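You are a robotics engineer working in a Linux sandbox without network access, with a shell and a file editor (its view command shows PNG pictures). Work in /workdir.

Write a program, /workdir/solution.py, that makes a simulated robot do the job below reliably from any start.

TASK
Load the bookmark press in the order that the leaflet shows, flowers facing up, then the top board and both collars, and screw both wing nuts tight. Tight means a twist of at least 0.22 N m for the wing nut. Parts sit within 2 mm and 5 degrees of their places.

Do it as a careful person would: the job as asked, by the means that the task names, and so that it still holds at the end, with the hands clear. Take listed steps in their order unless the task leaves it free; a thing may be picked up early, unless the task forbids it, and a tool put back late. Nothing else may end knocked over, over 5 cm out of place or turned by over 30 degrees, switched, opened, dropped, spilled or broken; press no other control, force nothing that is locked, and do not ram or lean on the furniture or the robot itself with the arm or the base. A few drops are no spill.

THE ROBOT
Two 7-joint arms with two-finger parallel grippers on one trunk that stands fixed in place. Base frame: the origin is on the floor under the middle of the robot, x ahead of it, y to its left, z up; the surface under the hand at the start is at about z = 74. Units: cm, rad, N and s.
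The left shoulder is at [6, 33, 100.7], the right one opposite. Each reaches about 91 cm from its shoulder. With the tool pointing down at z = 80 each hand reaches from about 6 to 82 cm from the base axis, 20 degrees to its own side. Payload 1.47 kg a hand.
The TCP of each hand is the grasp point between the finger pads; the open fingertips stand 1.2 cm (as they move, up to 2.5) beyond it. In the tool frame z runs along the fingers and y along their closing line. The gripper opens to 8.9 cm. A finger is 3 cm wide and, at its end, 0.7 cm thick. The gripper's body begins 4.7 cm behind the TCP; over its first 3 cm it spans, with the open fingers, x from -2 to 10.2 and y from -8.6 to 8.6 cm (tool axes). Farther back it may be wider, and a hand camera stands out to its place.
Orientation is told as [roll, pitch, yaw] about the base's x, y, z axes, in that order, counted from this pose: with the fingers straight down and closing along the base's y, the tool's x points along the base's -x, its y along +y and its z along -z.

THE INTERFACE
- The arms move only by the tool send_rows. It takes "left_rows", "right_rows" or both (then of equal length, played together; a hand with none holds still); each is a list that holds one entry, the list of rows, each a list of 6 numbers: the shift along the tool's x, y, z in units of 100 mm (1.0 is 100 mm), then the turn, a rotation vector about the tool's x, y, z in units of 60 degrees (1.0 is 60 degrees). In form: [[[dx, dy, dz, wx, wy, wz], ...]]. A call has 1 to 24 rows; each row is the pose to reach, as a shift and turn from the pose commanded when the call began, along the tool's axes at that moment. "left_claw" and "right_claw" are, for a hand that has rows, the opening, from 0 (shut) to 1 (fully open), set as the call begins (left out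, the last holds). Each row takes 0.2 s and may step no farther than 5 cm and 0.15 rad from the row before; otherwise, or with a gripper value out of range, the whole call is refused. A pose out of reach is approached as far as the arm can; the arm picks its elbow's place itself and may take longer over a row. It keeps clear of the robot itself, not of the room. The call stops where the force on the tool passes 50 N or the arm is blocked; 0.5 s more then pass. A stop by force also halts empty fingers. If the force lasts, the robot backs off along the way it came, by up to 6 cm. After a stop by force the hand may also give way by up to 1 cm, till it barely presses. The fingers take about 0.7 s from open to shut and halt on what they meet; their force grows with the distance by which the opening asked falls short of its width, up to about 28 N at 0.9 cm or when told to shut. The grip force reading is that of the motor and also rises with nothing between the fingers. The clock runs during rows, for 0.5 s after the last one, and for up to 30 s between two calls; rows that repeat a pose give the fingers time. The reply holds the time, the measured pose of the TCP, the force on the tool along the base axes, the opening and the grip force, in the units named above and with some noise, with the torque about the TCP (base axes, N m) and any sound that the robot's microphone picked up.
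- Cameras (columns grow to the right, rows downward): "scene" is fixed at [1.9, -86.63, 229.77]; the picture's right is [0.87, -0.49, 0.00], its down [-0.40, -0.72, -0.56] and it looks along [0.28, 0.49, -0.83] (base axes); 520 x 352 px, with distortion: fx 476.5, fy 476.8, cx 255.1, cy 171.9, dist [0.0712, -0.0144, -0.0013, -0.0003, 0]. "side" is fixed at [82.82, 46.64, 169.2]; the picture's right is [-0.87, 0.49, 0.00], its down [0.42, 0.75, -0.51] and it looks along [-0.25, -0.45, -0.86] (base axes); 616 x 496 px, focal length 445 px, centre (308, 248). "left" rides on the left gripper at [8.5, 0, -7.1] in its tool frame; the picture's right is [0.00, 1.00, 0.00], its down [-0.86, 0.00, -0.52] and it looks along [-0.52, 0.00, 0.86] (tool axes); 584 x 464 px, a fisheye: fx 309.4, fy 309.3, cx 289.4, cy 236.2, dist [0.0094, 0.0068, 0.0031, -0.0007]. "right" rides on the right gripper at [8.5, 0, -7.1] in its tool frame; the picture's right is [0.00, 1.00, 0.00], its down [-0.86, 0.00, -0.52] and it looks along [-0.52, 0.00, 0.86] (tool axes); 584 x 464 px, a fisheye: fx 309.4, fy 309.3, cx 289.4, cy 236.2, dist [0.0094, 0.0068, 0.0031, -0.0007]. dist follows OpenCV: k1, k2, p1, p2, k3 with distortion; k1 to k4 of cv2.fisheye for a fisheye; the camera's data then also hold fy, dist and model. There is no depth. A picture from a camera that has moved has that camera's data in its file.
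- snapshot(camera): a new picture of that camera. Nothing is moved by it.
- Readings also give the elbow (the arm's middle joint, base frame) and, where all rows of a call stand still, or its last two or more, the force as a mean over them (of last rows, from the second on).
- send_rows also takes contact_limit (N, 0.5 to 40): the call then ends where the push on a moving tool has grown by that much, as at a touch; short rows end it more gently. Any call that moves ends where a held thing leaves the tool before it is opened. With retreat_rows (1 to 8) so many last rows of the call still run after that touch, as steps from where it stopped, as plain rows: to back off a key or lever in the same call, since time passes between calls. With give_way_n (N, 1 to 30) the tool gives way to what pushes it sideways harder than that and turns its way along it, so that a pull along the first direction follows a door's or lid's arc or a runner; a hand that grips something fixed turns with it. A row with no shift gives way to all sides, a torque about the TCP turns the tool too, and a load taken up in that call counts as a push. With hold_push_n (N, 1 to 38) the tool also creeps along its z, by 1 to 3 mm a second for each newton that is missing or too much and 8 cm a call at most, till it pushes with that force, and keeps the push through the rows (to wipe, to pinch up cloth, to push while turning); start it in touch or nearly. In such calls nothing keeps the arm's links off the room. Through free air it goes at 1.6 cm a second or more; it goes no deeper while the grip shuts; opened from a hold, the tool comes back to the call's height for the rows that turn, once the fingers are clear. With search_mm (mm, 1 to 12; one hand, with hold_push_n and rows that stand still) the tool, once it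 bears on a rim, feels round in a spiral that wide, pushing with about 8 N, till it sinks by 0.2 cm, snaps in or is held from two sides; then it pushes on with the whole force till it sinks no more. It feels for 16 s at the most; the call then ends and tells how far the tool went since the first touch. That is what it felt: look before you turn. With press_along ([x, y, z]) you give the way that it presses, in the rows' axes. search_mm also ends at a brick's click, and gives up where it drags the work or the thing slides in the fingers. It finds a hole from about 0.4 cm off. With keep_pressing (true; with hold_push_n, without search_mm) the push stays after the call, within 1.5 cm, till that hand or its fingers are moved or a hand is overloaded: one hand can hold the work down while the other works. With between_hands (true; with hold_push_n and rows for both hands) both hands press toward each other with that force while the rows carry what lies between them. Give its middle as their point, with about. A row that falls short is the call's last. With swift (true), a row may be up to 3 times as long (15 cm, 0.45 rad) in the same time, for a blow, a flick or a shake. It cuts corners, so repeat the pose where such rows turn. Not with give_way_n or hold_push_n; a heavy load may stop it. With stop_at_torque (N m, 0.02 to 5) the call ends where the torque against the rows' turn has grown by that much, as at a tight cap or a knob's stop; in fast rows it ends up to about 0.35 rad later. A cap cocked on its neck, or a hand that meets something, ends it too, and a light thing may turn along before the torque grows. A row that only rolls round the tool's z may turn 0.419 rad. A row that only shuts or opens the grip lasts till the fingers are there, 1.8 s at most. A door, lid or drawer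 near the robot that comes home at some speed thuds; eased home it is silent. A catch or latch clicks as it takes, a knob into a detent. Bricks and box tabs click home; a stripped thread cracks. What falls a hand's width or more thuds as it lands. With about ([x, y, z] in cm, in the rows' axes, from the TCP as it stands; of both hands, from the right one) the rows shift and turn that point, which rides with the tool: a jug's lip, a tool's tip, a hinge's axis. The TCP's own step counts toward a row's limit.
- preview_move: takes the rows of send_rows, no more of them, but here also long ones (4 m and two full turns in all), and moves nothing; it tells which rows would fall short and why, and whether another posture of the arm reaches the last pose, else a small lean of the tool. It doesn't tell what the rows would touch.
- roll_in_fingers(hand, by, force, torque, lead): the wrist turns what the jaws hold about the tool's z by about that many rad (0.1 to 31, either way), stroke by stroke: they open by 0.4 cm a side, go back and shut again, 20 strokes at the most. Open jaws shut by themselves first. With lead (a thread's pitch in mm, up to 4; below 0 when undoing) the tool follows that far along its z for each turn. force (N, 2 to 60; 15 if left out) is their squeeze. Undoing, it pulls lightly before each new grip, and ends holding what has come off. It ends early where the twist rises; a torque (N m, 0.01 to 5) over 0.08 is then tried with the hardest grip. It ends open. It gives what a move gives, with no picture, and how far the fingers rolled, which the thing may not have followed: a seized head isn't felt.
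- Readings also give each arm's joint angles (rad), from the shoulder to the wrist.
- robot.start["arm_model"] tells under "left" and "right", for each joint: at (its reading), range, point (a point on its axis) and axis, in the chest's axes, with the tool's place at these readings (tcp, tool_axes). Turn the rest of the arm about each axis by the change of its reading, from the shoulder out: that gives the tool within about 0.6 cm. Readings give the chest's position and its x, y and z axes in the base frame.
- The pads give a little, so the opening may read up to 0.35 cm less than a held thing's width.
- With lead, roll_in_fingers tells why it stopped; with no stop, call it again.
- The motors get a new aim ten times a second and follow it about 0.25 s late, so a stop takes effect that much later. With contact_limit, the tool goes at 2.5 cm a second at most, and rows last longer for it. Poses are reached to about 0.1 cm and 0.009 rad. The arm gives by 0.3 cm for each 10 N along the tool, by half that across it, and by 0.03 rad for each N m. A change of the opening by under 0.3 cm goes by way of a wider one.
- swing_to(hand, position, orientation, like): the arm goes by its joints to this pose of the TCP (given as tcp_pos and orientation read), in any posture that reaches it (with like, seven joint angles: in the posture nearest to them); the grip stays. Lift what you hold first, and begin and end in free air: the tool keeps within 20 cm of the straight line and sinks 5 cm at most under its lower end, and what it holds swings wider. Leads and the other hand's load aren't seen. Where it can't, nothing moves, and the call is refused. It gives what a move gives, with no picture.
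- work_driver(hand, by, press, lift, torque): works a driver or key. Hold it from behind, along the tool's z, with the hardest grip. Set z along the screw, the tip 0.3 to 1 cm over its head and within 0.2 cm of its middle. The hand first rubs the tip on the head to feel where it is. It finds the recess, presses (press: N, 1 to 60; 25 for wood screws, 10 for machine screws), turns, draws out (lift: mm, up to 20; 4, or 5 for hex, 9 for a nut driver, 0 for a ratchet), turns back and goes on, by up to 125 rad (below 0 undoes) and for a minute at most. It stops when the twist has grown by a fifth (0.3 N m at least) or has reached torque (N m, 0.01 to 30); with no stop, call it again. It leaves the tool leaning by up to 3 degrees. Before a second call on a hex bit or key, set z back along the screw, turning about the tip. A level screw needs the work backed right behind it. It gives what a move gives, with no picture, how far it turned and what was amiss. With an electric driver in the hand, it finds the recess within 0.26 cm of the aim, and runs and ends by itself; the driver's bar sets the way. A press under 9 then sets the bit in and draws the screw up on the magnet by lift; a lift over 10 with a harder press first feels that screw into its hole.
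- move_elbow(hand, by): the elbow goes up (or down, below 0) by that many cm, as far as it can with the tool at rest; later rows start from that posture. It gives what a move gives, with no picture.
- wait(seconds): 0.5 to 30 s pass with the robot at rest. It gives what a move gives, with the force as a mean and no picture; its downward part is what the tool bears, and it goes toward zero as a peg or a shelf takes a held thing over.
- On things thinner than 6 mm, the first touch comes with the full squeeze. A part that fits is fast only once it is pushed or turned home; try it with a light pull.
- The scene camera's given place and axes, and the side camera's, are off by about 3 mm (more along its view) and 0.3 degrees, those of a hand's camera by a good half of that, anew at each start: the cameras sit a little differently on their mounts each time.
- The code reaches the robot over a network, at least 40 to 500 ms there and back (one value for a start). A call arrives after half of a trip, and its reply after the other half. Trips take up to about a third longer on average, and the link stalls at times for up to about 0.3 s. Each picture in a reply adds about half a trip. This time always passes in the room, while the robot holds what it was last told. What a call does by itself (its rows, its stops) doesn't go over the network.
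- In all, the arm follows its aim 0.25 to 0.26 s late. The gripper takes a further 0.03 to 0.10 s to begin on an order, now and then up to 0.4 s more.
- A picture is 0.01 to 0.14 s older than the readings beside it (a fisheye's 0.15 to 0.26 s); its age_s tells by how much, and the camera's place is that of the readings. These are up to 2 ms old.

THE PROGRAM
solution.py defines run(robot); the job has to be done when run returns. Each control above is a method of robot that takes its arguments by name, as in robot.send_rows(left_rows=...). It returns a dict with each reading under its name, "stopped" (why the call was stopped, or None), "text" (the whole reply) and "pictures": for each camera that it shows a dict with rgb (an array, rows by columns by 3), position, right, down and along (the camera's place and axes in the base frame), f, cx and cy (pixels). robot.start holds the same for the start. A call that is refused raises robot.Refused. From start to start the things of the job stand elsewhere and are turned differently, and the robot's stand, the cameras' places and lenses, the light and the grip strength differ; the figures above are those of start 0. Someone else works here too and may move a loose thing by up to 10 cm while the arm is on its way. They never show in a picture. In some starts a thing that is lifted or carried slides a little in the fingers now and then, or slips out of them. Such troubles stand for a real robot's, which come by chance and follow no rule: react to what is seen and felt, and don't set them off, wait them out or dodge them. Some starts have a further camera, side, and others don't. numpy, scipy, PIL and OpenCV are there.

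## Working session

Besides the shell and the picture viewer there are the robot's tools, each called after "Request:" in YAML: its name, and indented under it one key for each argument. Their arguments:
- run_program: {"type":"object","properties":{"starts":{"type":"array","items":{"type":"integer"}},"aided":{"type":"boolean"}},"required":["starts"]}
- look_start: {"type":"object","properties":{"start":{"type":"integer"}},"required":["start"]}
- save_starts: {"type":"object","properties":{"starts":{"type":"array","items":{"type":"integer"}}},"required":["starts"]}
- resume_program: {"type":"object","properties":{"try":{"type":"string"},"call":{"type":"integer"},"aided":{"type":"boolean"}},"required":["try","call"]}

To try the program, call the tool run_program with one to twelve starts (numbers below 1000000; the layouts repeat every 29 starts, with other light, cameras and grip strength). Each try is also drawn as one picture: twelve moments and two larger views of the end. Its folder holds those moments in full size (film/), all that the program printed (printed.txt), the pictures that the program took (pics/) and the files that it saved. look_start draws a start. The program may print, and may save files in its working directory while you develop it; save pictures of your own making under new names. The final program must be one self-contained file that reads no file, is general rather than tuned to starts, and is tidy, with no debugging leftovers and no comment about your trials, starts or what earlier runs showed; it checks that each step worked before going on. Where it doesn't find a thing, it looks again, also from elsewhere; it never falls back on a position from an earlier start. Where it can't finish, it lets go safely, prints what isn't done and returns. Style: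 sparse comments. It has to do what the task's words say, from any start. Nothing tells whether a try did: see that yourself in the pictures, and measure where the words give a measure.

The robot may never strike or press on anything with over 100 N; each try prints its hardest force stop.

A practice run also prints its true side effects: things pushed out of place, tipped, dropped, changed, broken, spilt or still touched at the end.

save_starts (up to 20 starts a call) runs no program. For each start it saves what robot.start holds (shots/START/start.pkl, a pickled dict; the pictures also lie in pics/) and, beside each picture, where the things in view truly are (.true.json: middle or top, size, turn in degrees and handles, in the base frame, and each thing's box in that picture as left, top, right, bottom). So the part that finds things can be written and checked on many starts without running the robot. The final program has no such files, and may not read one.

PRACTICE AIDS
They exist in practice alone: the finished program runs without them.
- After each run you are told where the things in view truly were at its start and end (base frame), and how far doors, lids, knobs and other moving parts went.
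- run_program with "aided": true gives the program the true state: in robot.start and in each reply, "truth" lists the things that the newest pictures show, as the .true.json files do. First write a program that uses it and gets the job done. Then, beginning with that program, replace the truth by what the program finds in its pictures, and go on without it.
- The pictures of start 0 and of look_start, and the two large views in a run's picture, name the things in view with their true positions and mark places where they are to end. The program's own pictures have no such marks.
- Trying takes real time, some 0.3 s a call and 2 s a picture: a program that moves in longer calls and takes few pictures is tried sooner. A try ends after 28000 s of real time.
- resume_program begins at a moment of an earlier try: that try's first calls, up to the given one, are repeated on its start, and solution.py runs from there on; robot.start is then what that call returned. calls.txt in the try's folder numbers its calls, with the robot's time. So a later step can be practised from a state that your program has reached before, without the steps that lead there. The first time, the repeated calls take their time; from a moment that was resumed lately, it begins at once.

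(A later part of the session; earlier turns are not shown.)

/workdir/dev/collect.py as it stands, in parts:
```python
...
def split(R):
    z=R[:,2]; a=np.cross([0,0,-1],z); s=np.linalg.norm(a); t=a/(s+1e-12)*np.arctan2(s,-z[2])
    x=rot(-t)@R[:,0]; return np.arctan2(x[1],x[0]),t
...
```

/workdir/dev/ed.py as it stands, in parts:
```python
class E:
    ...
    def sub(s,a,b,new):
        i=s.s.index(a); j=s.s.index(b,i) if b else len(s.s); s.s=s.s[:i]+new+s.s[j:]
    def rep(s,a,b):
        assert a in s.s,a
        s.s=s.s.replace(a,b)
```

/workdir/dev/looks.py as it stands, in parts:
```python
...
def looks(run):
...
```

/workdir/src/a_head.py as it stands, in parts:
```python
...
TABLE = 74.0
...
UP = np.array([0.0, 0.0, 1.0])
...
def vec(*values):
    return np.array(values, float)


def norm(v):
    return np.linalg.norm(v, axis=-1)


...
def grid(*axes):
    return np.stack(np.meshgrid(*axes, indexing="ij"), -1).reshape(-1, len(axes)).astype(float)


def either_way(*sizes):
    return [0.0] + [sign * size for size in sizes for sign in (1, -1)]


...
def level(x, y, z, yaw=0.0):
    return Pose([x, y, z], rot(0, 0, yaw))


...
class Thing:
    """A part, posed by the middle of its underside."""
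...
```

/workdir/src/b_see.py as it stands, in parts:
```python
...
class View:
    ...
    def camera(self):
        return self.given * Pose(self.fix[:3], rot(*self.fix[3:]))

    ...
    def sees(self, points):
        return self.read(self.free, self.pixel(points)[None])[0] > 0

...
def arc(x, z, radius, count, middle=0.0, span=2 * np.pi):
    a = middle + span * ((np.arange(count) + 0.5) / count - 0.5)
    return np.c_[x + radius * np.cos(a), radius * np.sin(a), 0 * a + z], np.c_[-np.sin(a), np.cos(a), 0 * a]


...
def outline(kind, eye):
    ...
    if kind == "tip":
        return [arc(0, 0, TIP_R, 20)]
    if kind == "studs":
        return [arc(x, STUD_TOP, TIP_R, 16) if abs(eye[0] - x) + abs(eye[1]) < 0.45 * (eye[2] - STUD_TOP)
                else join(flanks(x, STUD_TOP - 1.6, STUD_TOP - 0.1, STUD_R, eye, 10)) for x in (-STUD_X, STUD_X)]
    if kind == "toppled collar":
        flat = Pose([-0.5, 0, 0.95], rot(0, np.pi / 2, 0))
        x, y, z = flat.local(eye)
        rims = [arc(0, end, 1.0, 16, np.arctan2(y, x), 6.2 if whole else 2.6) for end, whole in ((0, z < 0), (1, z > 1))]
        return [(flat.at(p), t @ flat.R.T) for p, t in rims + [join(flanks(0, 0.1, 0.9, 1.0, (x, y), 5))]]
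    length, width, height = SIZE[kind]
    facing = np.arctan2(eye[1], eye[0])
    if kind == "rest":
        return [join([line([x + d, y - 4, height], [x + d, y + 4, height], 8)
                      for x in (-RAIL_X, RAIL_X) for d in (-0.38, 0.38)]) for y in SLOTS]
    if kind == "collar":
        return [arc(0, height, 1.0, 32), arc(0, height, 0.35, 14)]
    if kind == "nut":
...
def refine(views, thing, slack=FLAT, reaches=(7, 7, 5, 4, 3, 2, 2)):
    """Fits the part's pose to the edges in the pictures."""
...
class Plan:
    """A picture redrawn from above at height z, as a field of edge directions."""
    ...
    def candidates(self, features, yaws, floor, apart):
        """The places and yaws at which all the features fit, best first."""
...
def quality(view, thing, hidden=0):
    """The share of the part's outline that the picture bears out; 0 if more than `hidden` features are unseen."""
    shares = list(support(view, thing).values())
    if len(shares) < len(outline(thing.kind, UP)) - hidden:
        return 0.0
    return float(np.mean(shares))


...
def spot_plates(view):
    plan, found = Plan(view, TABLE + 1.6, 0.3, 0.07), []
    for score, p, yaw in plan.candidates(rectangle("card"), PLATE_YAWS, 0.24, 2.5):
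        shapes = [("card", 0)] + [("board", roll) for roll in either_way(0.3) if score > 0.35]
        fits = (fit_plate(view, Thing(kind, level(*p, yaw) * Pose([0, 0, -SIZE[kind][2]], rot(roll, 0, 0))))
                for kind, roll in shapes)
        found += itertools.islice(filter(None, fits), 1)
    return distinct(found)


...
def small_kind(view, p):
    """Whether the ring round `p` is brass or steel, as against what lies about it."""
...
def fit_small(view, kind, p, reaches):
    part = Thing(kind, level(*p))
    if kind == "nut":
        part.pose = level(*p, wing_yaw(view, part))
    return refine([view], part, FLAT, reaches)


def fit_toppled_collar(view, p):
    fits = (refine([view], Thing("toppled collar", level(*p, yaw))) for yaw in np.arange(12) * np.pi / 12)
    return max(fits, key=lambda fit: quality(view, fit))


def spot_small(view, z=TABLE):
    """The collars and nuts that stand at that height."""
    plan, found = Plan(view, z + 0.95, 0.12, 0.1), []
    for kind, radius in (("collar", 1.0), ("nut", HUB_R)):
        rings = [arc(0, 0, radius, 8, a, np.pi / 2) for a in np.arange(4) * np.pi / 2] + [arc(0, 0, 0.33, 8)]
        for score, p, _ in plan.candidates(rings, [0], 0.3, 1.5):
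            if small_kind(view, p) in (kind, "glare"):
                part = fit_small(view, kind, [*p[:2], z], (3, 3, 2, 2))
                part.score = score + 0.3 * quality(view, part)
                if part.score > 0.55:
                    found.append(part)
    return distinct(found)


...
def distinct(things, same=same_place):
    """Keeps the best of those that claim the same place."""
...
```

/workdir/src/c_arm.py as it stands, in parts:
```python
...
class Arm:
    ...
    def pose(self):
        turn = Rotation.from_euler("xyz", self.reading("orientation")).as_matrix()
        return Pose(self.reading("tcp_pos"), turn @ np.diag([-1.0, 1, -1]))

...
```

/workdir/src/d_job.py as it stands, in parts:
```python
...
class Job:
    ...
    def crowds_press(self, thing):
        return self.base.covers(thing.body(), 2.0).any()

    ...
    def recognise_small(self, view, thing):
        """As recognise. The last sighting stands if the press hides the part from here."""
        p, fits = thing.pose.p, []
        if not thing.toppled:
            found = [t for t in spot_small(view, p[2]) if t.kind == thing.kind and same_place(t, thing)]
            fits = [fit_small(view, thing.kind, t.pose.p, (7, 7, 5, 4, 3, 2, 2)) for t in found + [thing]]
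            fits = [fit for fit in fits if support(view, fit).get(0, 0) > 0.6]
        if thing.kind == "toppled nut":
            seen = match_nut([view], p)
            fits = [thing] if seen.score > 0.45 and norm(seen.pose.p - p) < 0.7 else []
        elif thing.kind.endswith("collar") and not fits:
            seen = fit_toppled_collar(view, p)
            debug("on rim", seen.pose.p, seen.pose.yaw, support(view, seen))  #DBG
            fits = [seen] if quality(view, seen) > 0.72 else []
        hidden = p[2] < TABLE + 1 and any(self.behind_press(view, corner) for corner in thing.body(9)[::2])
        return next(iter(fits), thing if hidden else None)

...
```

```bash
cd /workdir && sed -n 480,946p src/d_job.py
```

```text
        hand = hand_boxes(0 if thing.small else 2)
        offsets, slides = ([0], [0]) if thing.small else (either_way(6.5), either_way(6, 11, 16))
        if thing.pose.tilt > 0.3:  # down a slope the fingertips would only slip
            slides = slides[1:]
        moves = grid([3, 5, 7, 9, 12, 15], np.arange(16) * np.pi / 8, offsets, slides)
        for far, way, x, slide in sorted(moves, key=lambda move: move[0] + abs(move[3])):
            path = [Thing(thing.kind, pose) for pose in trail(flat, x, slide * flat.R[:, 0], far * heading(way))]
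            rubs = np.diff([part.covers(cloud).sum() for part in path[::3]]).max() > 0
            if rubs or room_round(path[-1], cloud) < 1 or path[-1].pose.p[0] < 33:
                continue
            if not any(grip.cost < 2.5 for _, grip in itertools.islice(self.takes(path[-1], False, thing), 1)):
                continue
            for lean, turn, arm in itertools.product((0, 0.35, 0.65, 0.95), either_way(0.5, 1.57), self.arms):
                tool = pointing_down(thing.pose.at([x, 0, thing.size[2]]), arm.bearing(flat.p) + turn, lean)
                tool = tool * Pose([1.5 * (lean > 0), 0, -fingertip(2)])
                tools = [part.pose * flat.inv() * tool for part in path]
                sunk = tools[-1].moved((TABLE - thing.pose.p[2]) * UP)
                if all(arm.can_be_at(pose, 5, hand, cloud) for pose in (tool, tools[10], sunk)):
                    debug("drag", thing.kind, thing.pose.p, thing.pose.tilt, slide, far, way, x, lean, turn, arm.side, path[-1].pose.p, path[-1].pose.yaw)  #DBG
                    yield arm, tools, path[-1].pose
                    break

    def shoves(self, thing):
        """Ways to push a part along from behind, past the press if it is up against that. As for drags."""
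        cloud, hand, behind = self.cloud(thing), hand_boxes(0), max(thing.size[:2]) / 2 + 2.5
        yaws = self.base.pose.yaw + np.arange(16) * np.pi / 8 if thing.small else thing.pose.yaw + vec(0, np.pi)
        asides = vec(*either_way(0.7, 1.4, 2.1)) * (0.6 if thing.small else np.cos(thing.pose.tilt))
        postures = grid([0, 0.35, 0.65], asides, either_way(1.57, 0.8, 2.35, 3.14)[1:] + [0])
        for spare_small, far, yaw in grid([True, False], [10, 7, 13, 17], yaws):
            flat = Thing(thing.kind, level(*thing.pose.p[:2], TABLE, yaw))
            goal = flat.put(flat.pose * Pose([far, 0, 0]))
            obstacles = ((self.cloud(thing, False, spare_small), 0.5), (self.cloud(thing, small=False), -1.8))
            if goal.body(9)[:, 0].min() < 27 or any(goal.covers(*o).sum() > flat.covers(*o).sum() for o in obstacles):
                continue
            if thing.small and room_round(goal, cloud) < 1 + spare_small:
                continue
            for (lean, aside, turn), arm in itertools.product(postures, self.arms):
                tool = pointing_down(flat.pose.at([-behind, aside, 1.5 * np.sin(lean)]), yaw + turn, lean)
                tool = tool * Pose([0, 0, -fingertip(0)])
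                tools = [tool.moved(x * heading(yaw)) for x in np.linspace(0, far + 1.5, 21)]
                if all(arm.can_be_at(tool, 5, hand, cloud) for tool in tools[::2]):
                    debug("shove", thing.kind, thing.pose.p, thing.pose.tilt, far, yaw, lean, aside, turn, arm.side, goal.pose.p)  #DBG
                    yield arm, tools + tools[-3:-2], goal.pose
                    break

    def tip_over(self, plate):
        """Tips a plate that stands steeply away from the press by its upper edge, if a fingertip gets behind that."""
        across = heading(plate.pose.yaw + np.pi / 2)
        away, cloud = across * np.sign(across @ (plate.pose.p - self.base.pose.p)), self.cloud(plate)
        postures = grid([1.5, 0.9, 0.4], [0, 0.35, 0.65], either_way(1.57) + [np.pi], either_way(3, 6))
        for (depth, lean, turn, x), arm in itertools.product(postures, self.arms):
            foot, edge = sorted(plate.pose.at(grid([x], [-2.6, 2.6], [plate.size[2] / 2])), key=lambda p: p[2])
            start = edge - 3 * away + (1.5 * np.sin(lean) - depth) * UP
            tool = pointing_down(start, plate.pose.yaw + turn, lean) * Pose([0, 0, -fingertip(0)])
            tools = [tool.moved(far * away) for far in np.linspace(0, 4.5 + (foot - edge) @ away, 4)]
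            if all(arm.can_be_at(tool, 5, hand_boxes(0), cloud, 0.35) for tool in tools):
                debug("tip over", plate.kind, plate.pose.p, plate.pose.tilt, depth, lean, turn, x, arm.side)  #DBG
                self.arrive(arm, tool.moved(5 * UP))
                arm.set_jaws(0)
                arm.feel_to(*tools)
                arm.rise(5)
                self.forget(plate)
                raise Lost(foot + 2.6 * away)

    def nudge(self, thing, patience):
        """Drags or shoves an awkward part in a way not yet tried on it as it lies. False if there is none."""
        tried = [means for means, before in self.nudged if coincide(before, thing)]
        no_purchase = thing.toppled or thing.kind == "nut" or (thing.pose.tilt > 0.05 and self.crowds_press(thing))
        for means in sorted((self.shoves, self.drags) if no_purchase else (self.drags, self.shoves), key=tried.count):
            count, dragging = tried.count(means), means == self.drags
            for arm, tools, goal in itertools.islice(means(thing), count, patience):
                if not self.approach(arm, thing, tools[0]):
                    return True
                arm.set_jaws(2 if dragging and not thing.small else 0)
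                arm.go(tools[0].moved(1.5 * UP), stride=1)
                arm.feel_to(tools[0].moved((-1.0 if dragging else -0.2) * UP), limit=2)
                arm.play([tool.raised_to(arm.aim.p[2]) for tool in tools[:1] * 2 + tools],
                         hold_push_n=4 if dragging else 2, press_along=(-UP @ arm.aim.R).tolist())
                arm.rise(5, stride=1)
                self.nudged.append((means, thing))
                self.forget(thing)
                raise Lost(goal.p)
        return False

    def fetch(self, kind):
        """Ends with such a part in a hand that can fit it, after putting it down nearer if need be."""
        for attempt in range(12):
            parts = self.parts(kind)[:self.steps.count(kind)]
            if not parts:
                self.search(kind)
                continue
            parts = [t for t in parts if not t.small and self.crowds_press(t)] or parts
            plans = [(*way, t) for t in parts for way in [self.straight_way(t)] if way]
            straight = bool(plans)
            plans = plans or [(*way, t) for t in parts for way in itertools.islice(self.takes(t, False), 1)]
            arm, grip, thing = min(plans, key=lambda plan: plan[1].cost + 0.3 * (plan[0] is not self.active),
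                                   default=(None, None, parts[0]))
            if thing.pose.tilt > 0.9:
                self.tip_over(thing)
            awkward = not grip or attempt > 7 or (grip.cost > 3.5 and not thing.small)
            if awkward and self.nudge(thing, 1 if grip else 4):
                continue
            if not grip:
                self.forget(thing)
                raise Lost(thing.pose.p)
            debug("fetch", kind, thing.pose.p, arm.side, straight, "cost", grip.cost, "skew", grip.skew, grip.pose.p)  #DBG
            if self.grasp(arm, grip, thing):
                if thing.toppled:
                    self.stand_up(arm, grip, thing)
                self.lift(arm, thing)
                if straight and not thing.face_down:
                    return arm
                self.restage(self.turn_over(arm) if straight else arm)
        raise Trouble(f"the {kind} could not be gripped")

    # ---- the press

    def stud_reach(self, base):
        """The reach to spare for a hand upright over the farther stud."""
        tools = [pointing_down(base.at([end * STUD_X, 0, STUD_TOP + 4.3]), 0) for end in (-1, 1)]
        return min(max(arm.spare_reach(tool.p, tool.R) for arm in self.arms) for tool in tools)

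    def draw_press_near(self):
        """Slides the press a little toward the robot if a stud is out of reach."""
        for _ in range(4):
            if self.stud_reach(self.base.pose) > 1.2:
                return
            cloud, start = self.cloud(press=False), self.base.pose
            goals = [level(*start.p + far * heading(way), start.yaw + turn) for far, way, turn in
                     grid([1, 2, 3, 4, 6, 9], np.arange(16) * np.pi / 8, np.linspace(-0.3, 0.3, 7))]
            goals.sort(key=lambda g: norm(g.p - start.p) + 8 * abs(wrap(g.yaw - start.yaw)))
            goals = (g for g in goals if self.stud_reach(g) > 2 and room_round(Thing("base", g), cloud) > 0.5)
            goal = next(goals, None)
            way = goal and next(((arm, grip) for arm, grip in self.takes(self.base, False) if not grip.skew
                                 and arm.can_be_at(goal * grip.pose, 5, hand_boxes(FULL_OPENING), cloud)), None)
            if not way:
                break
            arm, grip = way
            debug("draw", start.p, start.yaw, goal.p, goal.yaw, arm.side, grip.cost, grip.pose.p)  #DBG
            if self.grasp(arm, grip, self.base):
                arm.go(goal * self.base.pose.inv() * arm.aim, stride=0.5)
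                arm.set_jaws(FULL_OPENING)
                self.adopt_base(goal)
                arm.rise(8)
                self.locate_press(arm)
        raise Trouble("the studs are out of reach")

    def sight_tip(self, view, end):
        tip = spot_tip(view, self.tip(end), 1.0 if "board" in self.layers else 0.45)
        if tip is not None:
            self.base.pose = self.base.pose.moved(tip - self.tip(end))
        return tip is not None

    def sight_press(self, view):
        """Measures the press anew, first by its uppermost part and then by its studs. False if it isn't there."""
        lid = refine([view], self.lid(), FLAT, (9, 7, 5, 4, 3, 2, 2))
        debug("lid", lid.kind, self.lid().pose.local(lid.pose.p), wrap(lid.pose.yaw - self.base.pose.yaw), support(view, lid), plate_kind(view, lid.pose, lid.size[2]), "share", threaded_share(view, lid))  #DBG
        bare = not any(self.on_stud.values())
        if (threaded_share if bare else edge_share)(view, lid) < 0.58 or not looks_like(view, lid):
            debug_draw(view, lid, "lid")  #DBG
            return False
        before = self.base.pose  #DBG
        ends = [[-STUD_X, 0, 0], [STUD_X, 0, 0]]
        if norm(lid.pose.at(ends) - self.lid().pose.at(ends)).max() > 0.25:
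            self.adopt_base(lid.pose)
        near = np.sign(self.base.pose.local(view.camera.p)[0])
        if norm((view.camera.p - self.tip(near))[:2]) < 4:
            self.sight_tip(view, near)
        if bare:
            studs = fit_studs(view, self.base.pose)
            debug("studs", before.local(studs.pose.at(ends)) - ends, support(view, studs))  #DBG
            self.adopt_base(studs.pose)
        return True

    def overlook(self, arm, aside=0.0):
        """A picture along the press, with the camera over one of its studs or that far to the side."""
        options = []
        for back, side, turn in grid([0, 4, 8], [-aside, aside], [0, np.pi]):
            p = self.base.pose.at([0.3 * aside * np.cos(turn), side, STUD_TOP + 4.5 + 0.5 * aside])
            pose = pointing_down(p - back * heading(arm.bearing(p)), self.base.pose.yaw + turn)
            effort = 3 * back + norm(pose.p - arm.aim.p) + 20 * turn_between(pose, arm.aim)
            options.append((effort + 200 * (not arm.reaches(pose.p, pose.R)), pose))
        self.travel(arm, min(options, key=lambda option: option[0])[1])
        view = arm.look()
        if arm.held:
            view.hide(Thing(arm.held.kind, view.tool * arm.held.pose).body(9, 0.2))
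        return view

    def locate_press(self, arm):
        """Looks at the press, past any part in the hand, and searches for it if it has been moved."""
        view = self.overlook(arm, 12.0 if arm.held and not arm.held.small else 0.0)
        if not (self.sight_press(view) or self.spot_base(view)):
            if arm.held:
                self.restage(arm)
            self.find_base()
            self.sight_press(self.overlook(self.active))

    # ---- plates

    def stack(self, arm):
        """Slips the held plate over the studs and lets it go on the stack. False if it needs a new grip."""
        kind, located = arm.held.kind, False
        for attempt in range(8):
            seat = arm.held and self.seat_for(arm, kind, arm.held.pose)
            if not seat:
                break
            on_base, before = self.base.pose.inv() * seat, arm.held.pose
            self.arrive(arm, seat.raised_to(TIP_Z + 0.9) * before.inv())
            view = arm.look()
            if not self.in_hand(arm, view):
                break
            if norm(arm.held.pose.p - before.p) > 0.25 or turn_between(arm.held.pose, before) > 0.03:
                continue
            aligned = self.sight_tip(view, np.sign(self.base.pose.local(view.camera.p)[0])) or located
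            if aligned and self.thread_on(arm, self.base.pose * on_base):
                arm.let_go(6.8)
                if not self.landed(arm, kind):
                    raise Lost(seat.p)
                return True
            if attempt % 2 or not aligned:
                self.locate_press(arm)
                located = True
        return False

    def thread_on(self, arm, seat):
        """Lowers the plate down the studs. False, with the plate clear of them, if it catches."""
        before = arm.held.pose
        over, entered = (seat.raised_to(TIP_Z + gap) * before.inv() for gap in (0.5, -1.5))
        if norm((over.p - arm.aim.p)[:2]) + 9 * turn_between(over, arm.aim) > 0.3:
            arm.go(over.moved(0.3 * UP), stride=1)
        caught = arm.feel_to(over, entered, limit=2.5)
        self.in_hand(arm, arm.look())
        change = before.inv() * arm.held.pose
        if caught or norm(rotvec(change.R)) > 0.04 or abs(change.p[2]) > 0.5:
            debug("caught", (arm.pose * arm.held.pose).p[2] - TIP_Z, change.p, rotvec(change.R))  #DBG
            arm.go(over.moved(1.5 * UP), stride=1)
            return False
        lowest = min(arm.pose.at(finger_corners(arm.opening))[:, 2].min() - 0.1, (arm.pose * arm.held.pose).p[2])
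        arm.feel_to(arm.aim.moved((seat.p[2] - lowest) * UP))
        return True

    def landed(self, arm, kind):
        """Whether such a plate is now seen on top of the stack."""
        self.layers.append(kind)
        for aside in (0, 4):
            view = self.overlook(arm, aside)
            if self.sight_press(view) and plate_kind(view, self.lid().pose, SIZE[kind][2]):
                return True
        self.layers.pop()
        return False

    # ---- collars and nuts

    def on_tip(self, arm, end, twist, held):
        """The upright tool's pose when the part that it holds at `held` rests on the stud's tip."""
        R = pointing_down(self.tip(end), arm.bearing(self.tip(end)) + twist).R
        return Pose(self.tip(end) - R @ held, R)

    def look_at_stud(self, arm, end):
        tool = self.on_tip(arm, end, 0.0, vec(7.5, 0, 4.1))
        self.arrive(arm, tool)
        return arm.look()

    def touch_stud(self, arm, end, twist, depth):
        """Lowers the held part onto the stud, by `depth` at most. Gives the tool's pose at the tip, or None."""
        for _ in range(3):
            if not arm.held or not self.can_fit(arm, end):
                break
            view = self.look_at_stud(arm, end)
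            if not self.in_hand(arm, view):
                break
            if not self.sight_tip(view, end):
                self.locate_press(arm)
                continue
            tool = self.on_tip(arm, end, twist, arm.held.pose.p)
            arm.go(tool.moved(1.3 * UP), tool.moved(0.5 * UP), stride=2)
            if not self.in_hand(arm, arm.look()):
                break
            tool = self.on_tip(arm, end, twist, arm.held.pose.p)
            arm.feel_to(tool.moved(0.3 * UP), tool.moved(-depth * UP), limit=3)
            debug("touch", arm.held.kind, arm.pose.p - tool.p)  #DBG
            if arm.pose.p[2] > tool.p[2] - 0.12:
                arm.wriggle()
                debug("wriggled", arm.pose.p - tool.p)  #DBG
            return tool
        return None

    def can_fit(self, arm, end):
        tool = self.on_tip(arm, end, 0.0, vec(0, 0, 4))
        return arm.reaches(tool.p, tool.R, 0.3)

    def free_stud(self, arm):
        """The stud that the held part is to go on."""
        seat = self.seat_for(arm, arm.held.kind, arm.held.pose)
        return seat and int(np.sign(self.base.pose.local(seat.p)[0]))

    def stud_is_at(self, end, p):
        """The press slides with a part that is on its stud."""
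        self.base.pose = self.base.pose.moved((p - self.tip(end)) * [1, 1, 0])

    def fit_collar(self, arm):
        end, depth = self.free_stud(arm), TIP_Z - self.top
        for _ in range(4):
            tool = end and self.touch_stud(arm, end, 0.0, depth + 0.1)
            if not tool:
                break
            if 0.3 < tool.p[2] - arm.pose.p[2] < depth - 0.2:
                arm.feel_to(arm.aim.raised_to(tool.p[2] - depth - 0.1), limit=3)
            if tool.p[2] - arm.pose.p[2] > depth - 0.6:
                self.stud_is_at(end, arm.pose.at(arm.held.pose.p))
                arm.let_go(4)
                if not self.collar_landed(arm, end):
                    raise Lost(self.tip(end))
                return True
            arm.go(tool.moved(1.3 * UP), stride=1)
        return False

    def collar_landed(self, arm, end):
        """Whether a collar is now seen round the stud."""
        arm.go(arm.aim.raised_to(TIP_Z + 4.1))
        for _ in range(2):
            view = self.look_at_stud(arm, end)
            found = self.sight_tip(view, end)
            seat = self.base.pose * Pose([end * STUD_X, 0, self.top - TABLE])
            collar = refine([view], Thing("collar", seat), FLAT, (5, 4, 3, 2, 2))
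            debug("collar landed", found, collar.pose.p - seat.p, support(view, collar))  #DBG
            if found and norm(collar.pose.p - seat.p) < 0.25 and support(view, collar).get(0, 0) > 0.6:
                self.on_stud[end].append("collar")
                return True
            debug_draw(view, collar, "collar")  #DBG
            self.locate_press(arm)
        return False

    def fit_nut(self, arm):
        """Starts the held nut on a stud, where it has caught when half a turn draws it down, and screws it tight."""
        end = self.free_stud(arm)
        for _ in range(4):
            tool = end and self.touch_stud(arm, end, np.pi / 2, 0.5)
            if not tool:
                break
            arm.roll(np.pi, 0.14, hold_push_n=3, stop_at_torque=0.15)
            debug("nut sunk", arm.pose.p - tool.p)  #DBG
            if 0.13 < tool.p[2] - arm.pose.p[2] < 0.6:
                nut = Thing("nut", (arm.pose * arm.held.pose).raised_to(TIP_Z - LEAD_IN - PITCH / 2))
                arm.held = None
                self.on_stud[end].append("nut")
                self.screw_down(arm, end, nut)
                self.tighten(arm, end, nut)
                return True
            arm.roll(-np.pi, 0.14)
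            arm.go(tool.moved(1.3 * UP), stride=1)
        return False

    def take_wings(self, arm, end, nut):
        """Lets go of the nut, turns back if the wrist needs room, and shuts the fingers on the wings."""
        for again in (False, True, True):
            arm.ease_off()
            arm.roll(-np.pi * (arm.twist(arm.aim.p, arm.aim.R) < -0.7), 0.41, pause=3, opening=7.0)
            view = arm.look()
            guess = Thing("nut", nut.pose * level(0, 0, 0, again * wing_yaw(view, nut)))
            seen = refine([view], guess, upright(0.3, 0.3), (7, 6, 5, 4, 3, 2, 2))
            debug("nutfit", seen.pose.p, seen.pose.p - nut.pose.p, "dyaw", wrap(seen.pose.yaw - nut.pose.yaw, np.pi), support(view, seen))  #DBG
            if support(view, seen).get(0, 0) > 0.6:
                nut.pose = seen.pose
            self.stud_is_at(end, nut.pose.p)
            head = arm.aim.yaw + wrap(nut.pose.yaw - arm.aim.yaw, np.pi)
            arm.go(pointing_down(nut.pose.p + (HUB_TOP + fingertip(0.3) + 0.3) * UP, head))
            arm.set_jaws(0)
            if 0.05 < arm.opening < 0.6:
                return
        self.on_stud[end].pop()
        arm.set_jaws(7.0)
        raise Lost(nut.pose.p)

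    def turn_nut(self, arm, nut, angle, step, **options):
        """Turns the nut, and counts how far down the thread it has gone."""
        before = arm.pose.yaw
        arm.roll(angle, step, **options)
        turned = wrap(before - arm.pose.yaw - angle / 2) + angle / 2
        nut.pose = level(*nut.pose.p[:2], nut.pose.p[2] - PITCH * turned / (2 * np.pi), arm.pose.yaw)

    def screw_down(self, arm, end, nut):
        """Runs the nut down to its collar by half turns, with a light hand."""
        for _ in range(20):
            self.take_wings(arm, end, nut)
            gap = nut.pose.p[2] - self.top - SIZE["collar"][2]
            if gap < 0.02:
                return
            room = min(np.pi, arm.twist(arm.aim.p, arm.aim.R) + 2.4, 2 * np.pi * gap / PITCH)
            self.turn_nut(arm, nut, room, 0.14, hold_push_n=1.5, stop_at_torque=0.08)
            debug("STROKE z", nut.pose.p[2], "by hand", arm.pose.p[2] - fingertip(arm.opening) - HUB_TOP, arm.reply["stopped"])  #DBG
        raise Trouble("a wing nut binds on its stud")

    def tighten(self, arm, end, nut):
        """Turns the nut on in small steps. A push down and toward its middle keeps the press from turning along."""
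        inward, twists = -4 * end * self.base.pose.R[:, 0], [0.0]
        while len(twists) < 50 and np.mean(twists[-2:]) < TIGHT and sum(t > 0.2 for t in twists) < 10:
            if arm.twist(arm.aim.p, arm.aim.R) < (-2.3 if twists[-1] > 0.1 else -1.2):
                self.take_wings(arm, end, nut)
            for push in (6, 12, 18, 25, 25) if arm.push < 25 else ():
                arm.bear_down(push, inward * push / 25)
            self.turn_nut(arm, nut, 0.12 if twists[-1] > 0.1 or len(twists) < 3 else 0.3, 0.05, hold_push_n=25)
            moving = arm.reading("wrist_torque")[2]  #DBG
            arm.bear_down(25, inward)
            twists.append(arm.reading("wrist_torque")[2])
            debug("TIGHT", len(twists), twists[-1], moving, "F", self.base.pose.R.T @ arm.reading("ft_force") * [end, 1, 1], "z", nut.pose.p[2], "by hand", arm.pose.p[2] - fingertip(arm.opening) - HUB_TOP, "op", arm.opening)  #DBG
        arm.ease_off()
        arm.set_jaws(7.0)
        arm.rise(4)
        if np.mean(twists[-3:]) < 0.28:
            raise Trouble("a wing nut would not tighten")
        debug("base before", self.base.pose.p, np.degrees(self.base.pose.yaw))  #DBG
        self.locate_press(arm)
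        debug("base after", self.base.pose.p, np.degrees(self.base.pose.yaw))  #DBG

    # ---- all of it

    def fell_into_place(self, kind, where):
        ends = [end for end in (-1, 1) if norm((where - self.tip(end))[:2]) < 1 and not self.on_stud[end]]
        if kind == "collar":
            return any(self.collar_landed(self.active, end) for end in ends)
        return kind != "nut" and norm((where - self.base.pose.p)[:2]) < 1 and self.landed(self.active, kind)

    def install(self, kind):
        fit = {"collar": self.fit_collar, "nut": self.fit_nut}.get(kind, self.stack)
        for _ in range(16):
            try:
                if self.active.held:
                    self.restage(self.active)
                self.draw_press_near()
                if fit(self.fetch(kind)):
                    debug("DONE", kind)  #DBG
                    return
            except Unreached:
                debug("UNREACHED", kind)  #DBG
                continue
            except Lost as lost:
                debug("LOST", kind, lost.args[0])  #DBG
                if self.fell_into_place(kind, lost.args[0]):
                    return
                self.search(kind, lost.args[0])
        raise Trouble(f"the {kind} would not go on")

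    def withdraw(self):
        """Puts down what is still held and takes the hand away."""
        arm = next((arm for arm in self.arms if arm.held), self.active)
        with contextlib.suppress(Trouble, Lost, Unreached):
            if arm.held:
                self.restage(arm)
        with contextlib.suppress(Lost):
            if arm.held:
                arm.feel_to(arm.aim.raised_to(TABLE))
        arm.let_go(max(arm.opening + 1.5, 5.0))
        arm.rise(4)
        self.travel(arm, arm.home)


def run(robot):
    job = debug_start(Job(robot))
    try:
        job.survey()
        while job.steps:
            job.install(job.steps[0])
            job.steps.pop(0)
    except (Trouble, Unreached, robot.Refused) as trouble:
        print(f"Not done: {', '.join(job.steps)} ({trouble})")
    job.withdraw()
```

```bash
cd /workdir && cat dev/looks.py dev/build.py dev/ed.py; for s in 469 471 472; do echo == $s; grep -n "LOST\|searched\|on rim\|INJECT\|Not done\|fetch" runs/027_start$s/log.txt | tail -12 | cut -c1-260; done
```

```text
import sys; sys.path.insert(0,'/workdir/dev')
from data import *
import json,os
def looks(run):
    run=glob.glob(f'/workdir/runs/{run}*')[0]
    L=pickle.load(open(run+'/looks.pkl','rb')); P=sorted(glob.glob(run+'/pics/*.png')); P=P[len(P)-len(L):]
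    final={l[1]:l[5] for l in L}
    def get(c,fix=None):
        i=int(np.argmin([abs(l[0]-c) for l in L])); l=L[i]; j=json.load(open(P[i][:-4]+'.json'))
        j['rgb']=cv2.imread(P[i])[...,::-1]
        v=View(j,final[l[1]].copy() if fix is None else fix,Pose(l[2],l[3]),l[4]); v.call=l[0]; v.opening=l[4]; return v
    get.calls=[l[0] for l in L]; get.dir=run
    return get
def crop(v,ths,centre,half=45,k=5,load=0):
    im=draw(v,ths,k,load); c=((v.pixel(centre)+.5)*k).astype(int); h=half*k
    im=cv2.copyMakeBorder(im,h,h,h,h,cv2.BORDER_CONSTANT); c=np.clip(c,0,[im.shape[1]-2*h,im.shape[0]-2*h]); im=im[c[1]:c[1]+2*h,c[0]:c[0]+2*h].copy()
    cv2.putText(im,str(getattr(v,'call','')),(4,16),0,.55,(0,0,255),2); return im
def sheet(ims,n=4,name='a'):
    ims=list(ims)
    while len(ims)%n: ims.append(0*ims[0])
    cv2.imwrite(f'/workdir/view/{name}.png',np.vstack([np.hstack(ims[i:i+n]) for i in range(0,len(ims),n)]))
import sys,glob,re
src=''.join(open(f).read() for f in sorted(glob.glob('/workdir/src/*.py')))
if 'final' in sys.argv:
    src=''.join(l for l in src.splitlines(True) if '#DBG' not in l).replace('debug_start(Job(robot))','Job(robot)')
    assert 'debug' not in src
else:
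    src+=open('/workdir/dev/debug.py').read()
    for f in sys.argv[1:]: src+='\n'+open(f).read()
open('/workdir/solution.py','w').write(src); compile(src,'s','exec'); print(src.count('\n'),'lines')
class E:
    def __init__(s,p): s.p='/workdir/'+p; s.s=open(s.p).read()
    def __enter__(s): return s
    def __exit__(s,t,*a):
        if not t: open(s.p,'w').write(s.s)
    def sub(s,a,b,new):
        i=s.s.index(a); j=s.s.index(b,i) if b else len(s.s); s.s=s.s[:i]+new+s.s[j:]
    def rep(s,a,b):
        assert a in s.s,a
        s.s=s.s.replace(a,b)
== 469
299:[251] LOST collar [ 48.677 -17.117  74.   ]
319:[264] searched collar [('collar', array([ 67.64 , -17.187,  74.   ]), 0.0, 3.48), ('collar', array([ 55.216, -24.852,  74.   ]), 0.0, 1.05)]
320:[264] fetch collar [ 67.64  -17.187  74.   ] right True cost 0.000 skew 0.000 [-0.     0.     2.672]
330:[274] INJECT collar [ 48.353 -16.897  74.   ] local [-9.251  0.718  0.   ] roll 0.045 BASE [45.393 -8.102 74.   ] 1.973
333:[277] LOST collar [ 48.353 -16.897  74.   ]
351:[288] searched collar [('collar', array([ 55.194, -24.849,  74.   ]), 0.0, 1.07), ('collar', array([ 47.81 , -17.622,  79.5  ]), 0.0, 0.92)]
352:[288] fetch collar [ 55.194 -24.849  74.   ] right True cost 0.000 skew 0.000 [-0.     0.     2.672]
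363:[298] INJECT collar [41.174 -0.783 74.   ] local [8.443 1.015 0.   ] roll 0.086 BASE [45.408 -8.158 74.   ] 1.972
366:[301] LOST collar [41.174 -0.783 74.   ]
391:[343] searched collar [('collar', array([ 47.796, -17.646,  79.5  ]), 0.0, 0.92)]
392:[343] fetch collar [ 47.796 -17.646  79.5  ] right True cost 0.000 skew 0.000 [-0.     0.     2.672]
434:[396] searched collar []
== 471
763:[667] fetch nut [53.   21.85 74.  ] left True cost 0.000 skew 0.000 [-0.    -0.     2.727]
948:[815] fetch nut [39.2  13.55 74.  ] right True cost 0.700 skew 0.000 [0.012 0.    2.819]
964:[829] LOST nut [41.  9. 74.]
975:[837] searched nut [('nut', array([41.75,  7.9 , 74.  ]), 0.0, 0.78), ('nut', array([47.  , 40.05, 74.  ]), 0.0, 0.77), ('nut', array([27.828, 31.533, 74.   ]), 0.0, 0.66), ('nut', array([27.775, 35.346, 74.   ]), 0.0, 0.57)]
976:[837] fetch nut [41.75  7.9  74.  ] left True cost 0.000 skew 0.000 [0.    0.    2.727]
987:[847] INJECT nut [50.433 11.99  74.   ] local [8.483 0.546 0.   ] roll 0.010 BASE [58.201  8.537 74.   ] 2.659
990:[850] LOST nut [50.433 11.99  74.   ]
999:[856] searched nut [('toppled nut', array([42.65,  8.45, 74.  ]), 0.0, 0.85), ('nut', array([47.  , 40.05, 74.  ]), 0.0, 0.77), ('nut', array([27.828, 31.533, 74.   ]), 0.0, 0.66), ('nut', array([27.775, 35.346, 74.   ]), 0.0, 0.57)]
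1000:[856] fetch nut [42.65  8.45 74.  ] left True cost 0.700 skew 0.000 [0.012 0.    2.819]
1015:[869] LOST nut [41.  9. 74.]
1024:[875] searched nut [('nut', array([40.9 , 10.35, 74.  ]), 0.0, 0.79), ('nut', array([47., 40., 74.]), 0.0, 0.77), ('nut', array([27.744, 31.611, 74.   ]), 0.0, 0.64), ('nut', array([27.775, 35.346, 74.   ]), 0.0, 0.57)]
1025:[875] fetch nut [40.9  10.35 74.  ] left True cost 0.000 skew 0.000 [0.    0.    2.727]
== 472
389:[321] fetch collar [31.019 -9.426 74.   ] right False cost 0.700 skew 0.000 [ 0.    -0.7    2.672]
391:[323] on rim [30.987 -9.338 74.   ] -3.082 {0:0.875 1:0.812 2:0.900}
392:[323] LOST collar [30.987 -9.338 74.   ]
397:[330] searched collar [('collar', array([30.907, -9.409, 74.   ]), 0.0, 0.56)]
398:[330] fetch collar [30.907 -9.409 74.   ] right False cost 0.700 skew 0.000 [ 0.    -0.7    2.672]
400:[332] on rim [30.967 -9.336 74.   ] 0.157 {0:0.938 1:1.000 2:1.000}
401:[332] LOST collar [30.967 -9.336 74.   ]
406:[339] searched collar [('collar', array([30.912, -9.406, 74.   ]), 0.0, 0.59)]
407:[339] fetch collar [30.912 -9.406 74.   ] right False cost 0.700 skew 0.000 [ 0.    -0.7    2.672]
409:[341] on rim [30.958 -9.324 74.   ] 0.159 {0:0.875 1:1.000 2:1.000}
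410:[341] LOST collar [30.958 -9.324 74.   ]
435:[384] searched collar []
```

```bash
cd /workdir && cat dev/data.py | head -30; cat > /tmp/t1.py <<'EOF'
import sys,time; sys.path.insert(0,'/workdir/dev')
from looks import *
for run,c0,c1,P in (('027_start469',301,396,(37.8,-2.7)),('027_start472',341,384,(31,-9.4))):
    g=looks(run)
    for c in g.calls:
        if c0<=c<=c1:
            v=g(c); plan=Plan(v,TABLE+.95,.12,.1)
            rings=[arc(0,0,1.0,8,a,np.pi/2) for a in np.arange(4)*np.pi/2]+[arc(0,0,.33,8)]
            cands=[(round(float(s),2),p[:2].round(1).tolist(),small_kind(v,p)) for s,p,_ in plan.candidates(rings,[0],0.15,1.5) if norm(p[:2]-P)<2]
            p=vec(*P,TABLE)
            if v.sees(p[None])[0]:
                f=fit_toppled_collar(v,p)
                print(run,c,v.camera.p.round(0),cands,small_kind(v,p+.95*UP),round(quality(v,f),2))
EOF
python dev/build.py; python /tmp/t1.py
```

```text
import sys,pickle,numpy as np,cv2,glob,importlib.util,types
sys.path.insert(0,'/workdir/dev')
S=types.ModuleType('S'); exec(compile(''.join(open(f).read() for f in sorted(glob.glob('/workdir/src/*.py'))),'src','exec'),S.__dict__)
globals().update({k:v for k,v in S.__dict__.items() if not k.startswith('__')})
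np.set_printoptions(precision=2,suppress=True,linewidth=170)
NAMES={'press base':'base','felt pad':'felt','pink blotter':'pink','white blotter':'white','blue blotter':'blue','corrugated card':'card','top board':'board','brass collar':'collar','wing nut':'nut'}
def tool(r,h): return Pose(r[h+'_tcp_pos'],Rotation.from_euler('xyz',r[h+'_orientation']).as_matrix()@np.diag([-1.,1,-1]))
def things(tr):
    out=[]
    for t in tr:
        if t['name'] in NAMES:
            k=NAMES[t['name']]; z=t['foot_top_z'][0]
            if k=='board': z=t['centre'][2]-.6
            th=Thing(k,level(*t['centre'][:2],z,np.radians(t['yaw']))); th.t=t; out.append(th)
    return out
def load(s,run='006'):
    D=pickle.load(open(glob.glob(f'/workdir/runs/{run}_start{s}/D.pkl')[0],'rb')); fix={'left':np.zeros(6),'right':np.zeros(6)}; V=[]
    for d in D:
        v=View(d['pic'],fix[d['h']],tool(d['r'],d['h']),d['r'][d['h']+'_opening']); v.tag=d['tag']; v.h=d['h']; v.truth=things(d['truth']); V.append(v)
    return V,fix
def draw(v,ths,k=2,load=0):
    im=cv2.resize(v.rgb[...,::-1].astype(np.uint8),None,fx=k,fy=k,interpolation=cv2.INTER_CUBIC)
    cs,_=cv2.findContours(cv2.resize(v.free,None,fx=k,fy=k,interpolation=cv2.INTER_NEAREST),cv2.RETR_LIST,cv2.CHAIN_APPROX_SIMPLE); cv2.drawContours(im,cs,-1,(255,128,0),1)
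    for t in ths:
        P,e,_,_=match_edges(v,t,3)
        for u,x in zip(v.pixel(P),e): cv2.circle(im,tuple(int(a) for a in ((u+.5)*k-.5)*8),8,(0,255,0) if abs(x)<1.1 else (0,0,255),-1,cv2.LINE_AA,3)
    return im
def loadcal(s):
    V,fix=load(s); f,T=pickle.load(open(f'/tmp/cal{s}.pkl','rb'))
    for h in fix: fix[h][:]=f[h]
2016 lines
027_start469 303 [ 47.   5. 103.] [(0.29, [37.4, -2.9], 'collar')] collar 0.72
027_start469 305 [ 38.   7. 107.] [(0.31, [37.8, -2.8], 'collar')] collar 0.92
027_start469 307 [ 49.  -5. 107.] [(0.53, [37.8, -2.7], 'collar')] collar 0.85
027_start469 309 [ 55. -36. 112.] [(0.26, [38.2, -3.6], 'collar')] None 0.83
027_start469 314 [ 68.  -9. 114.] [] None 0.56
027_start469 316 [ 55.  -9. 112.] [(0.48, [37.7, -2.6], 'collar')] collar 0.94
027_start469 319 [ 55.  36. 112.] [] nut 0.76
027_start469 323 [ 69.   9. 114.] [] None 0.33
027_start469 325 [ 55.   9. 112.] [] None 0.4
027_start469 329 [ 65.  43. 107.] [] nut 0.85
027_start469 333 [ 49.  16. 105.] [] collar 0.61
027_start469 337 [ 49. -43. 105.] [(0.31, [38.2, -3.7], 'collar')] collar 0.89
027_start469 341 [ 62. -16. 107.] [] None 0.55
027_start469 343 [ 49. -16. 105.] [(0.3, [37.9, -3.2], 'collar')] collar 0.96
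027_start469 345 [ 54. -12.  94.] [] collar 0.38
027_start469 350 [ 54. -12.  89.] [] collar 0.54
027_start469 353 [43.  0. 93.] [(0.54, [37.8, -2.7], 'collar')] collar 0.9
027_start469 355 [48.  6. 92.] [(0.3, [39.2, -2.2], 'nut'), (0.22, [38.3, -3.6], None)] collar 0.63
027_start469 361 [43.  0. 93.] [(0.53, [37.8, -2.8], 'collar')] collar 0.96
027_start469 363 [ 55. -36. 112.] [(0.29, [38.2, -3.6], 'collar')] collar 0.86
027_start469 367 [ 68.  -9. 114.] [] None 0.53
027_start469 369 [ 55.  -9. 112.] [(0.49, [37.7, -2.7], 'collar')] collar 0.88
027_start469 372 [ 55.  36. 112.] [] nut 0.75
027_start469 376 [ 69.   9. 114.] [(0.24, [38.6, -0.9], 'collar')] None 0.71
027_start469 378 [ 55.   9. 112.] [(0.45, [39.5, -1.8], 'collar')] None 0.54
027_start469 383 [ 65.  43. 107.] [] nut 0.83
027_start469 387 [ 49.  16. 105.] [(0.2, [38.4, -2.5], None)] collar 0.65
027_start469 390 [ 49. -43. 105.] [(0.32, [37.8, -3.7], 'collar')] collar 0.88
027_start469 394 [ 63. -16. 107.] [] None 0.55
027_start469 396 [ 49. -16. 105.] [(0.33, [37.9, -3.2], 'collar')] collar 0.88
027_start472 341 [ 31. -18.  89.] [(0.26, [31.0, -9.6], 'collar')] collar 0.96
027_start472 343 [ 37.  -4. 103.] [(0.33, [31.0, -9.7], 'collar')] collar 0.62
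027_start472 345 [ 28.  -1. 107.] [] collar 0.56
027_start472 348 [ 39. -13. 107.] [(0.4, [31.0, -9.4], 'collar')] collar 0.98
027_start472 350 [ 55. -36. 112.] [(0.23, [30.8, -9.2], 'collar')] collar 0.91
027_start472 357 [ 55.  -9. 112.] [(0.3, [31.1, -9.4], 'collar')] collar 0.97
027_start472 360 [ 55.  36. 112.] [] None 0.48
027_start472 366 [ 55.   9. 112.] [] None 0.69
027_start472 374 [ 49.  16. 105.] [] None 0.38
027_start472 378 [ 49. -43. 105.] [(0.25, [30.6, -8.6], 'collar')] collar 0.87
027_start472 384 [ 49. -16. 105.] [(0.3, [31.0, -9.2], 'collar')] collar 0.95
```

```bash
cd /workdir && cp -r src dev/src_v7c && python - <<'EOF'
import sys; sys.path.insert(0,'/workdir/dev')
from ed import E
with E('src/b_see.py') as e:
    e.sub('def fit_toppled_collar','def spot_small','''def fit_toppled_collar(view, p, shifts=(0,)):
    guesses = (level(p[0] + x, p[1] + y, p[2], yaw) for x, y, yaw in grid(shifts, shifts, np.arange(8) * np.pi / 8))
    return max((refine([view], Thing("toppled collar", guess)) for guess in guesses), key=lambda t: quality(view, t))


''')
    e.sub('            if small_kind(view, p) in (kind, "glare"):','    return distinct(found)','''            colour = small_kind(view, p)
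            if colour in (kind, "glare"):
                part = fit_small(view, kind, [*p[:2], z], (3, 3, 2, 2))
                part.score = score + 0.3 * quality(view, part)
                if part.score > 0.55:
                    found.append(part)
                elif colour == "collar" and quality(view, on_rim := fit_toppled_collar(view, part.pose.p)) > 0.88:
                    found.append(on_rim)
''')
    e.rep('''        rims = [arc(0, end, 1.0, 16, np.arctan2(y, x), 6.2 if whole else 2.6) for end, whole in ((0, z < 0), (1, z > 1))]
''','''        rims = [arc(0, end, 1.0, 16, np.arctan2(y, x), 6.2 if seen else 2.6) for end, seen in ((0, z < 0), (1, z > 1))]
''')
with E('src/d_job.py') as e:
    e.rep('if not t.small and self.crowds_press(t)] or parts','if self.crowds_press(t)] or parts')
    e.rep('seen = fit_toppled_collar(view, p)','seen = fit_toppled_collar(view, p, either_way(0.5))')
EOF
cat > /tmp/t2.py <<'EOF'
import sys,time; sys.path.insert(0,'/workdir/dev')
from looks import *
for run,c0,c1,P in (('027_start469',301,396,(37.8,-2.7)),('027_start472',341,384,(31,-9.4))):
    g=looks(run)
    for c in g.calls:
        if c0<=c<=c1:
            v=g(c); t=time.time(); f=spot_small(v)
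            print(run,c,[(t.kind,t.pose.p[:2].round(1).tolist(),round(t.pose.yaw,2)) for t in f if t.toppled],round(time.time()-t,2))
n=0
for d in sorted(glob.glob('/workdir/runs/026_*')):
    g=looks(d.split('/')[-1])
    for c in g.calls[:14]:
        v=g(c); f=spot_small(v); n+=1
        x=[(t.kind,t.pose.p[:2].round(1).tolist(),round(t.pose.yaw,2)) for t in f if t.toppled]
        if x: print(d[-8:],c,x)
print(n)
EOF
python /tmp/t2.py | grep -v "\[\] "
```

```text
027_start469 305 [('toppled collar', [37.8, -2.8], np.float64(0.41))] 0.18
027_start472 348 [('toppled collar', [31.0, -9.3], np.float64(0.14))] 0.14
start452 4 [('toppled collar', [64.6, -5.7], np.float64(0.98))]
start455 19 [('toppled collar', [62.4, 6.5], np.float64(1.82))]
start458 27 [('toppled collar', [69.8, 3.5], np.float64(0.32))]
168
```

```bash
cd /workdir && python - <<'EOF'
import sys; sys.path.insert(0,'/workdir/dev')
from ed import E
with E('src/b_see.py') as e:
    e.rep('np.arange(8) * np.pi / 8))\n    return max((refine','np.arange(12) * np.pi / 12))\n    return max((refine')
    e.rep('''            colour = small_kind(view, p)
''','''            colour, foot = small_kind(view, p), vec(*p[:2], z)
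''')
    e.rep('fit_small(view, kind, [*p[:2], z], (3, 3, 2, 2))','fit_small(view, kind, foot, (3, 3, 2, 2))')
    e.rep('fit_toppled_collar(view, part.pose.p)) > 0.88','fit_toppled_collar(view, foot)) > 0.85')
EOF
python /tmp/t2.py | grep -v "\[\] "; for s in 452 455 458; do grep -m3 "collar" runs/026_start$s/log.txt | cut -c1-200; done; grep -n "on rim\|LOST collar" runs/027_start471/log.txt | cut -c1-150 | head -30
```

```text
027_start469 305 [('toppled collar', [37.8, -2.8], np.float64(0.41))] 0.2
027_start469 337 [('toppled collar', [38.1, -3.3], np.float64(0.29))] 0.14
027_start469 372 [('toppled collar', [39.8, -5.8], np.float64(1.05))] 0.15
027_start469 390 [('toppled collar', [37.7, -3.2], np.float64(3.11))] 0.14
027_start472 348 [('toppled collar', [31.0, -9.3], np.float64(0.14))] 0.14
start452 4 [('toppled collar', [64.6, -5.7], np.float64(1.19))]
start454 21 [('toppled collar', [60.1, 8.7], np.float64(1.97))]
start455 19 [('toppled collar', [62.5, 6.5], np.float64(2.22))]
start458 27 [('toppled collar', [69.8, 3.5], np.float64(0.16))]
168
[31]  thing collar [64.681 -6.161 74.   ] yaw -0 tilt 0.0 5.193
[31]  thing collar [34.981  3.022 74.   ] yaw -0 tilt 0.0 3.132
[309] fetch collar [64.681 -6.161 74.   ] left True cost 0.000 skew 0.000 [0.    0.    2.672]
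[31]  thing collar [62.609  7.097 74.   ] yaw -0 tilt 0.0 6.342
[31]  thing collar [65.123  3.038 74.   ] yaw 0 tilt 0.0 7.079
[169] fetch collar [65.123  3.038 74.   ] left True cost 0.000 skew 0.000 [0.    0.    2.672]
[31]  thing collar [ 54.477 -16.243  74.   ] yaw -0 tilt 0.0 4.291
[31]  thing collar [69.923  3.81  74.   ] yaw -0 tilt 0.0 3.017
[217] fetch collar [ 54.477 -16.243  74.   ] left True cost 0.000 skew 0.000 [0.    0.    2.672]
298:[252] LOST collar [65.564  4.072 74.   ]
306:[260] on rim [63.978  0.742 74.   ] 1.144 {0:1.000 1:1.000 2:0.800}
338:[287] LOST collar [59.647  3.708 74.   ]
345:[292] on rim [59.078  3.299 73.999] -0.434 {0:1.000 1:1.000 2:0.900}
349:[295] on rim [59.142  3.339 73.998] -0.440 {0:0.938 1:0.938 2:0.800}
352:[297] on rim [59.167  3.342 73.997] -0.452 {0:1.000 1:1.000 2:1.000}
358:[302] LOST collar [43.683 10.41  74.   ]
367:[311] on rim [57.167  5.439 74.   ] -0.258 {0:0.500 1:0.125 2:0.500}
373:[316] LOST collar [41.498 12.614 74.   ]
382:[324] on rim [41.961 12.174 73.999] 1.142 {0:0.938 1:0.938 2:0.800}
385:[326] on rim [42.038 12.153 73.997] 1.140 {0:1.000 1:1.000 2:0.500}
388:[328] on rim [41.966 12.231 73.996] 1.155 {0:1.000 1:1.000 2:0.900}
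400:[338] LOST collar [41. 12. 74.]
417:[353] LOST collar [54.334 15.353 74.   ]
446:[379] LOST collar [45.921 18.073 74.   ]
478:[403] on rim [64.15   0.719 74.   ] 1.156 {0:1.000 1:0.938 2:1.000}
481:[405] on rim [64.147  0.738 73.999] 1.147 {0:1.000 1:1.000 2:1.000}
487:[410] LOST collar [54.157  1.083 74.   ]
496:[417] on rim [62.872  1.313 73.999] 0.885 {0:0.750 1:1.000 2:1.000}
501:[421] on rim [62.869  1.312 73.998] 0.894 {0:1.000 1:0.938 2:1.000}
504:[423] on rim [62.875  1.318 73.997] 0.880 {0:1.000 1:0.750 2:1.000}
510:[428] LOST collar [71.963 -2.848 74.   ]
520:[440] on rim [71.724 -2.377 74.   ] 1.425 {0:0.375 1:0.500 2:0.800}
521:[440] LOST collar [71.614 -2.61  74.   ]
530:[452] on rim [71.472 -2.924 74.   ] 0.031 {0:0.375 1:0.312 2:0.500}
531:[452] LOST collar [71.437 -2.824 74.   ]
540:[464] on rim [71.504 -2.922 74.   ] 0.222 {0:0.312 1:0.625 2:0.300}
541:[464] LOST collar [71.39  -2.858 74.   ]
550:[476] on rim [71.443 -2.831 74.   ] 2.018 {0:0.312 1:0.625 2:0.200}
551:[476] LOST collar [71.403 -2.85  74.   ]
```

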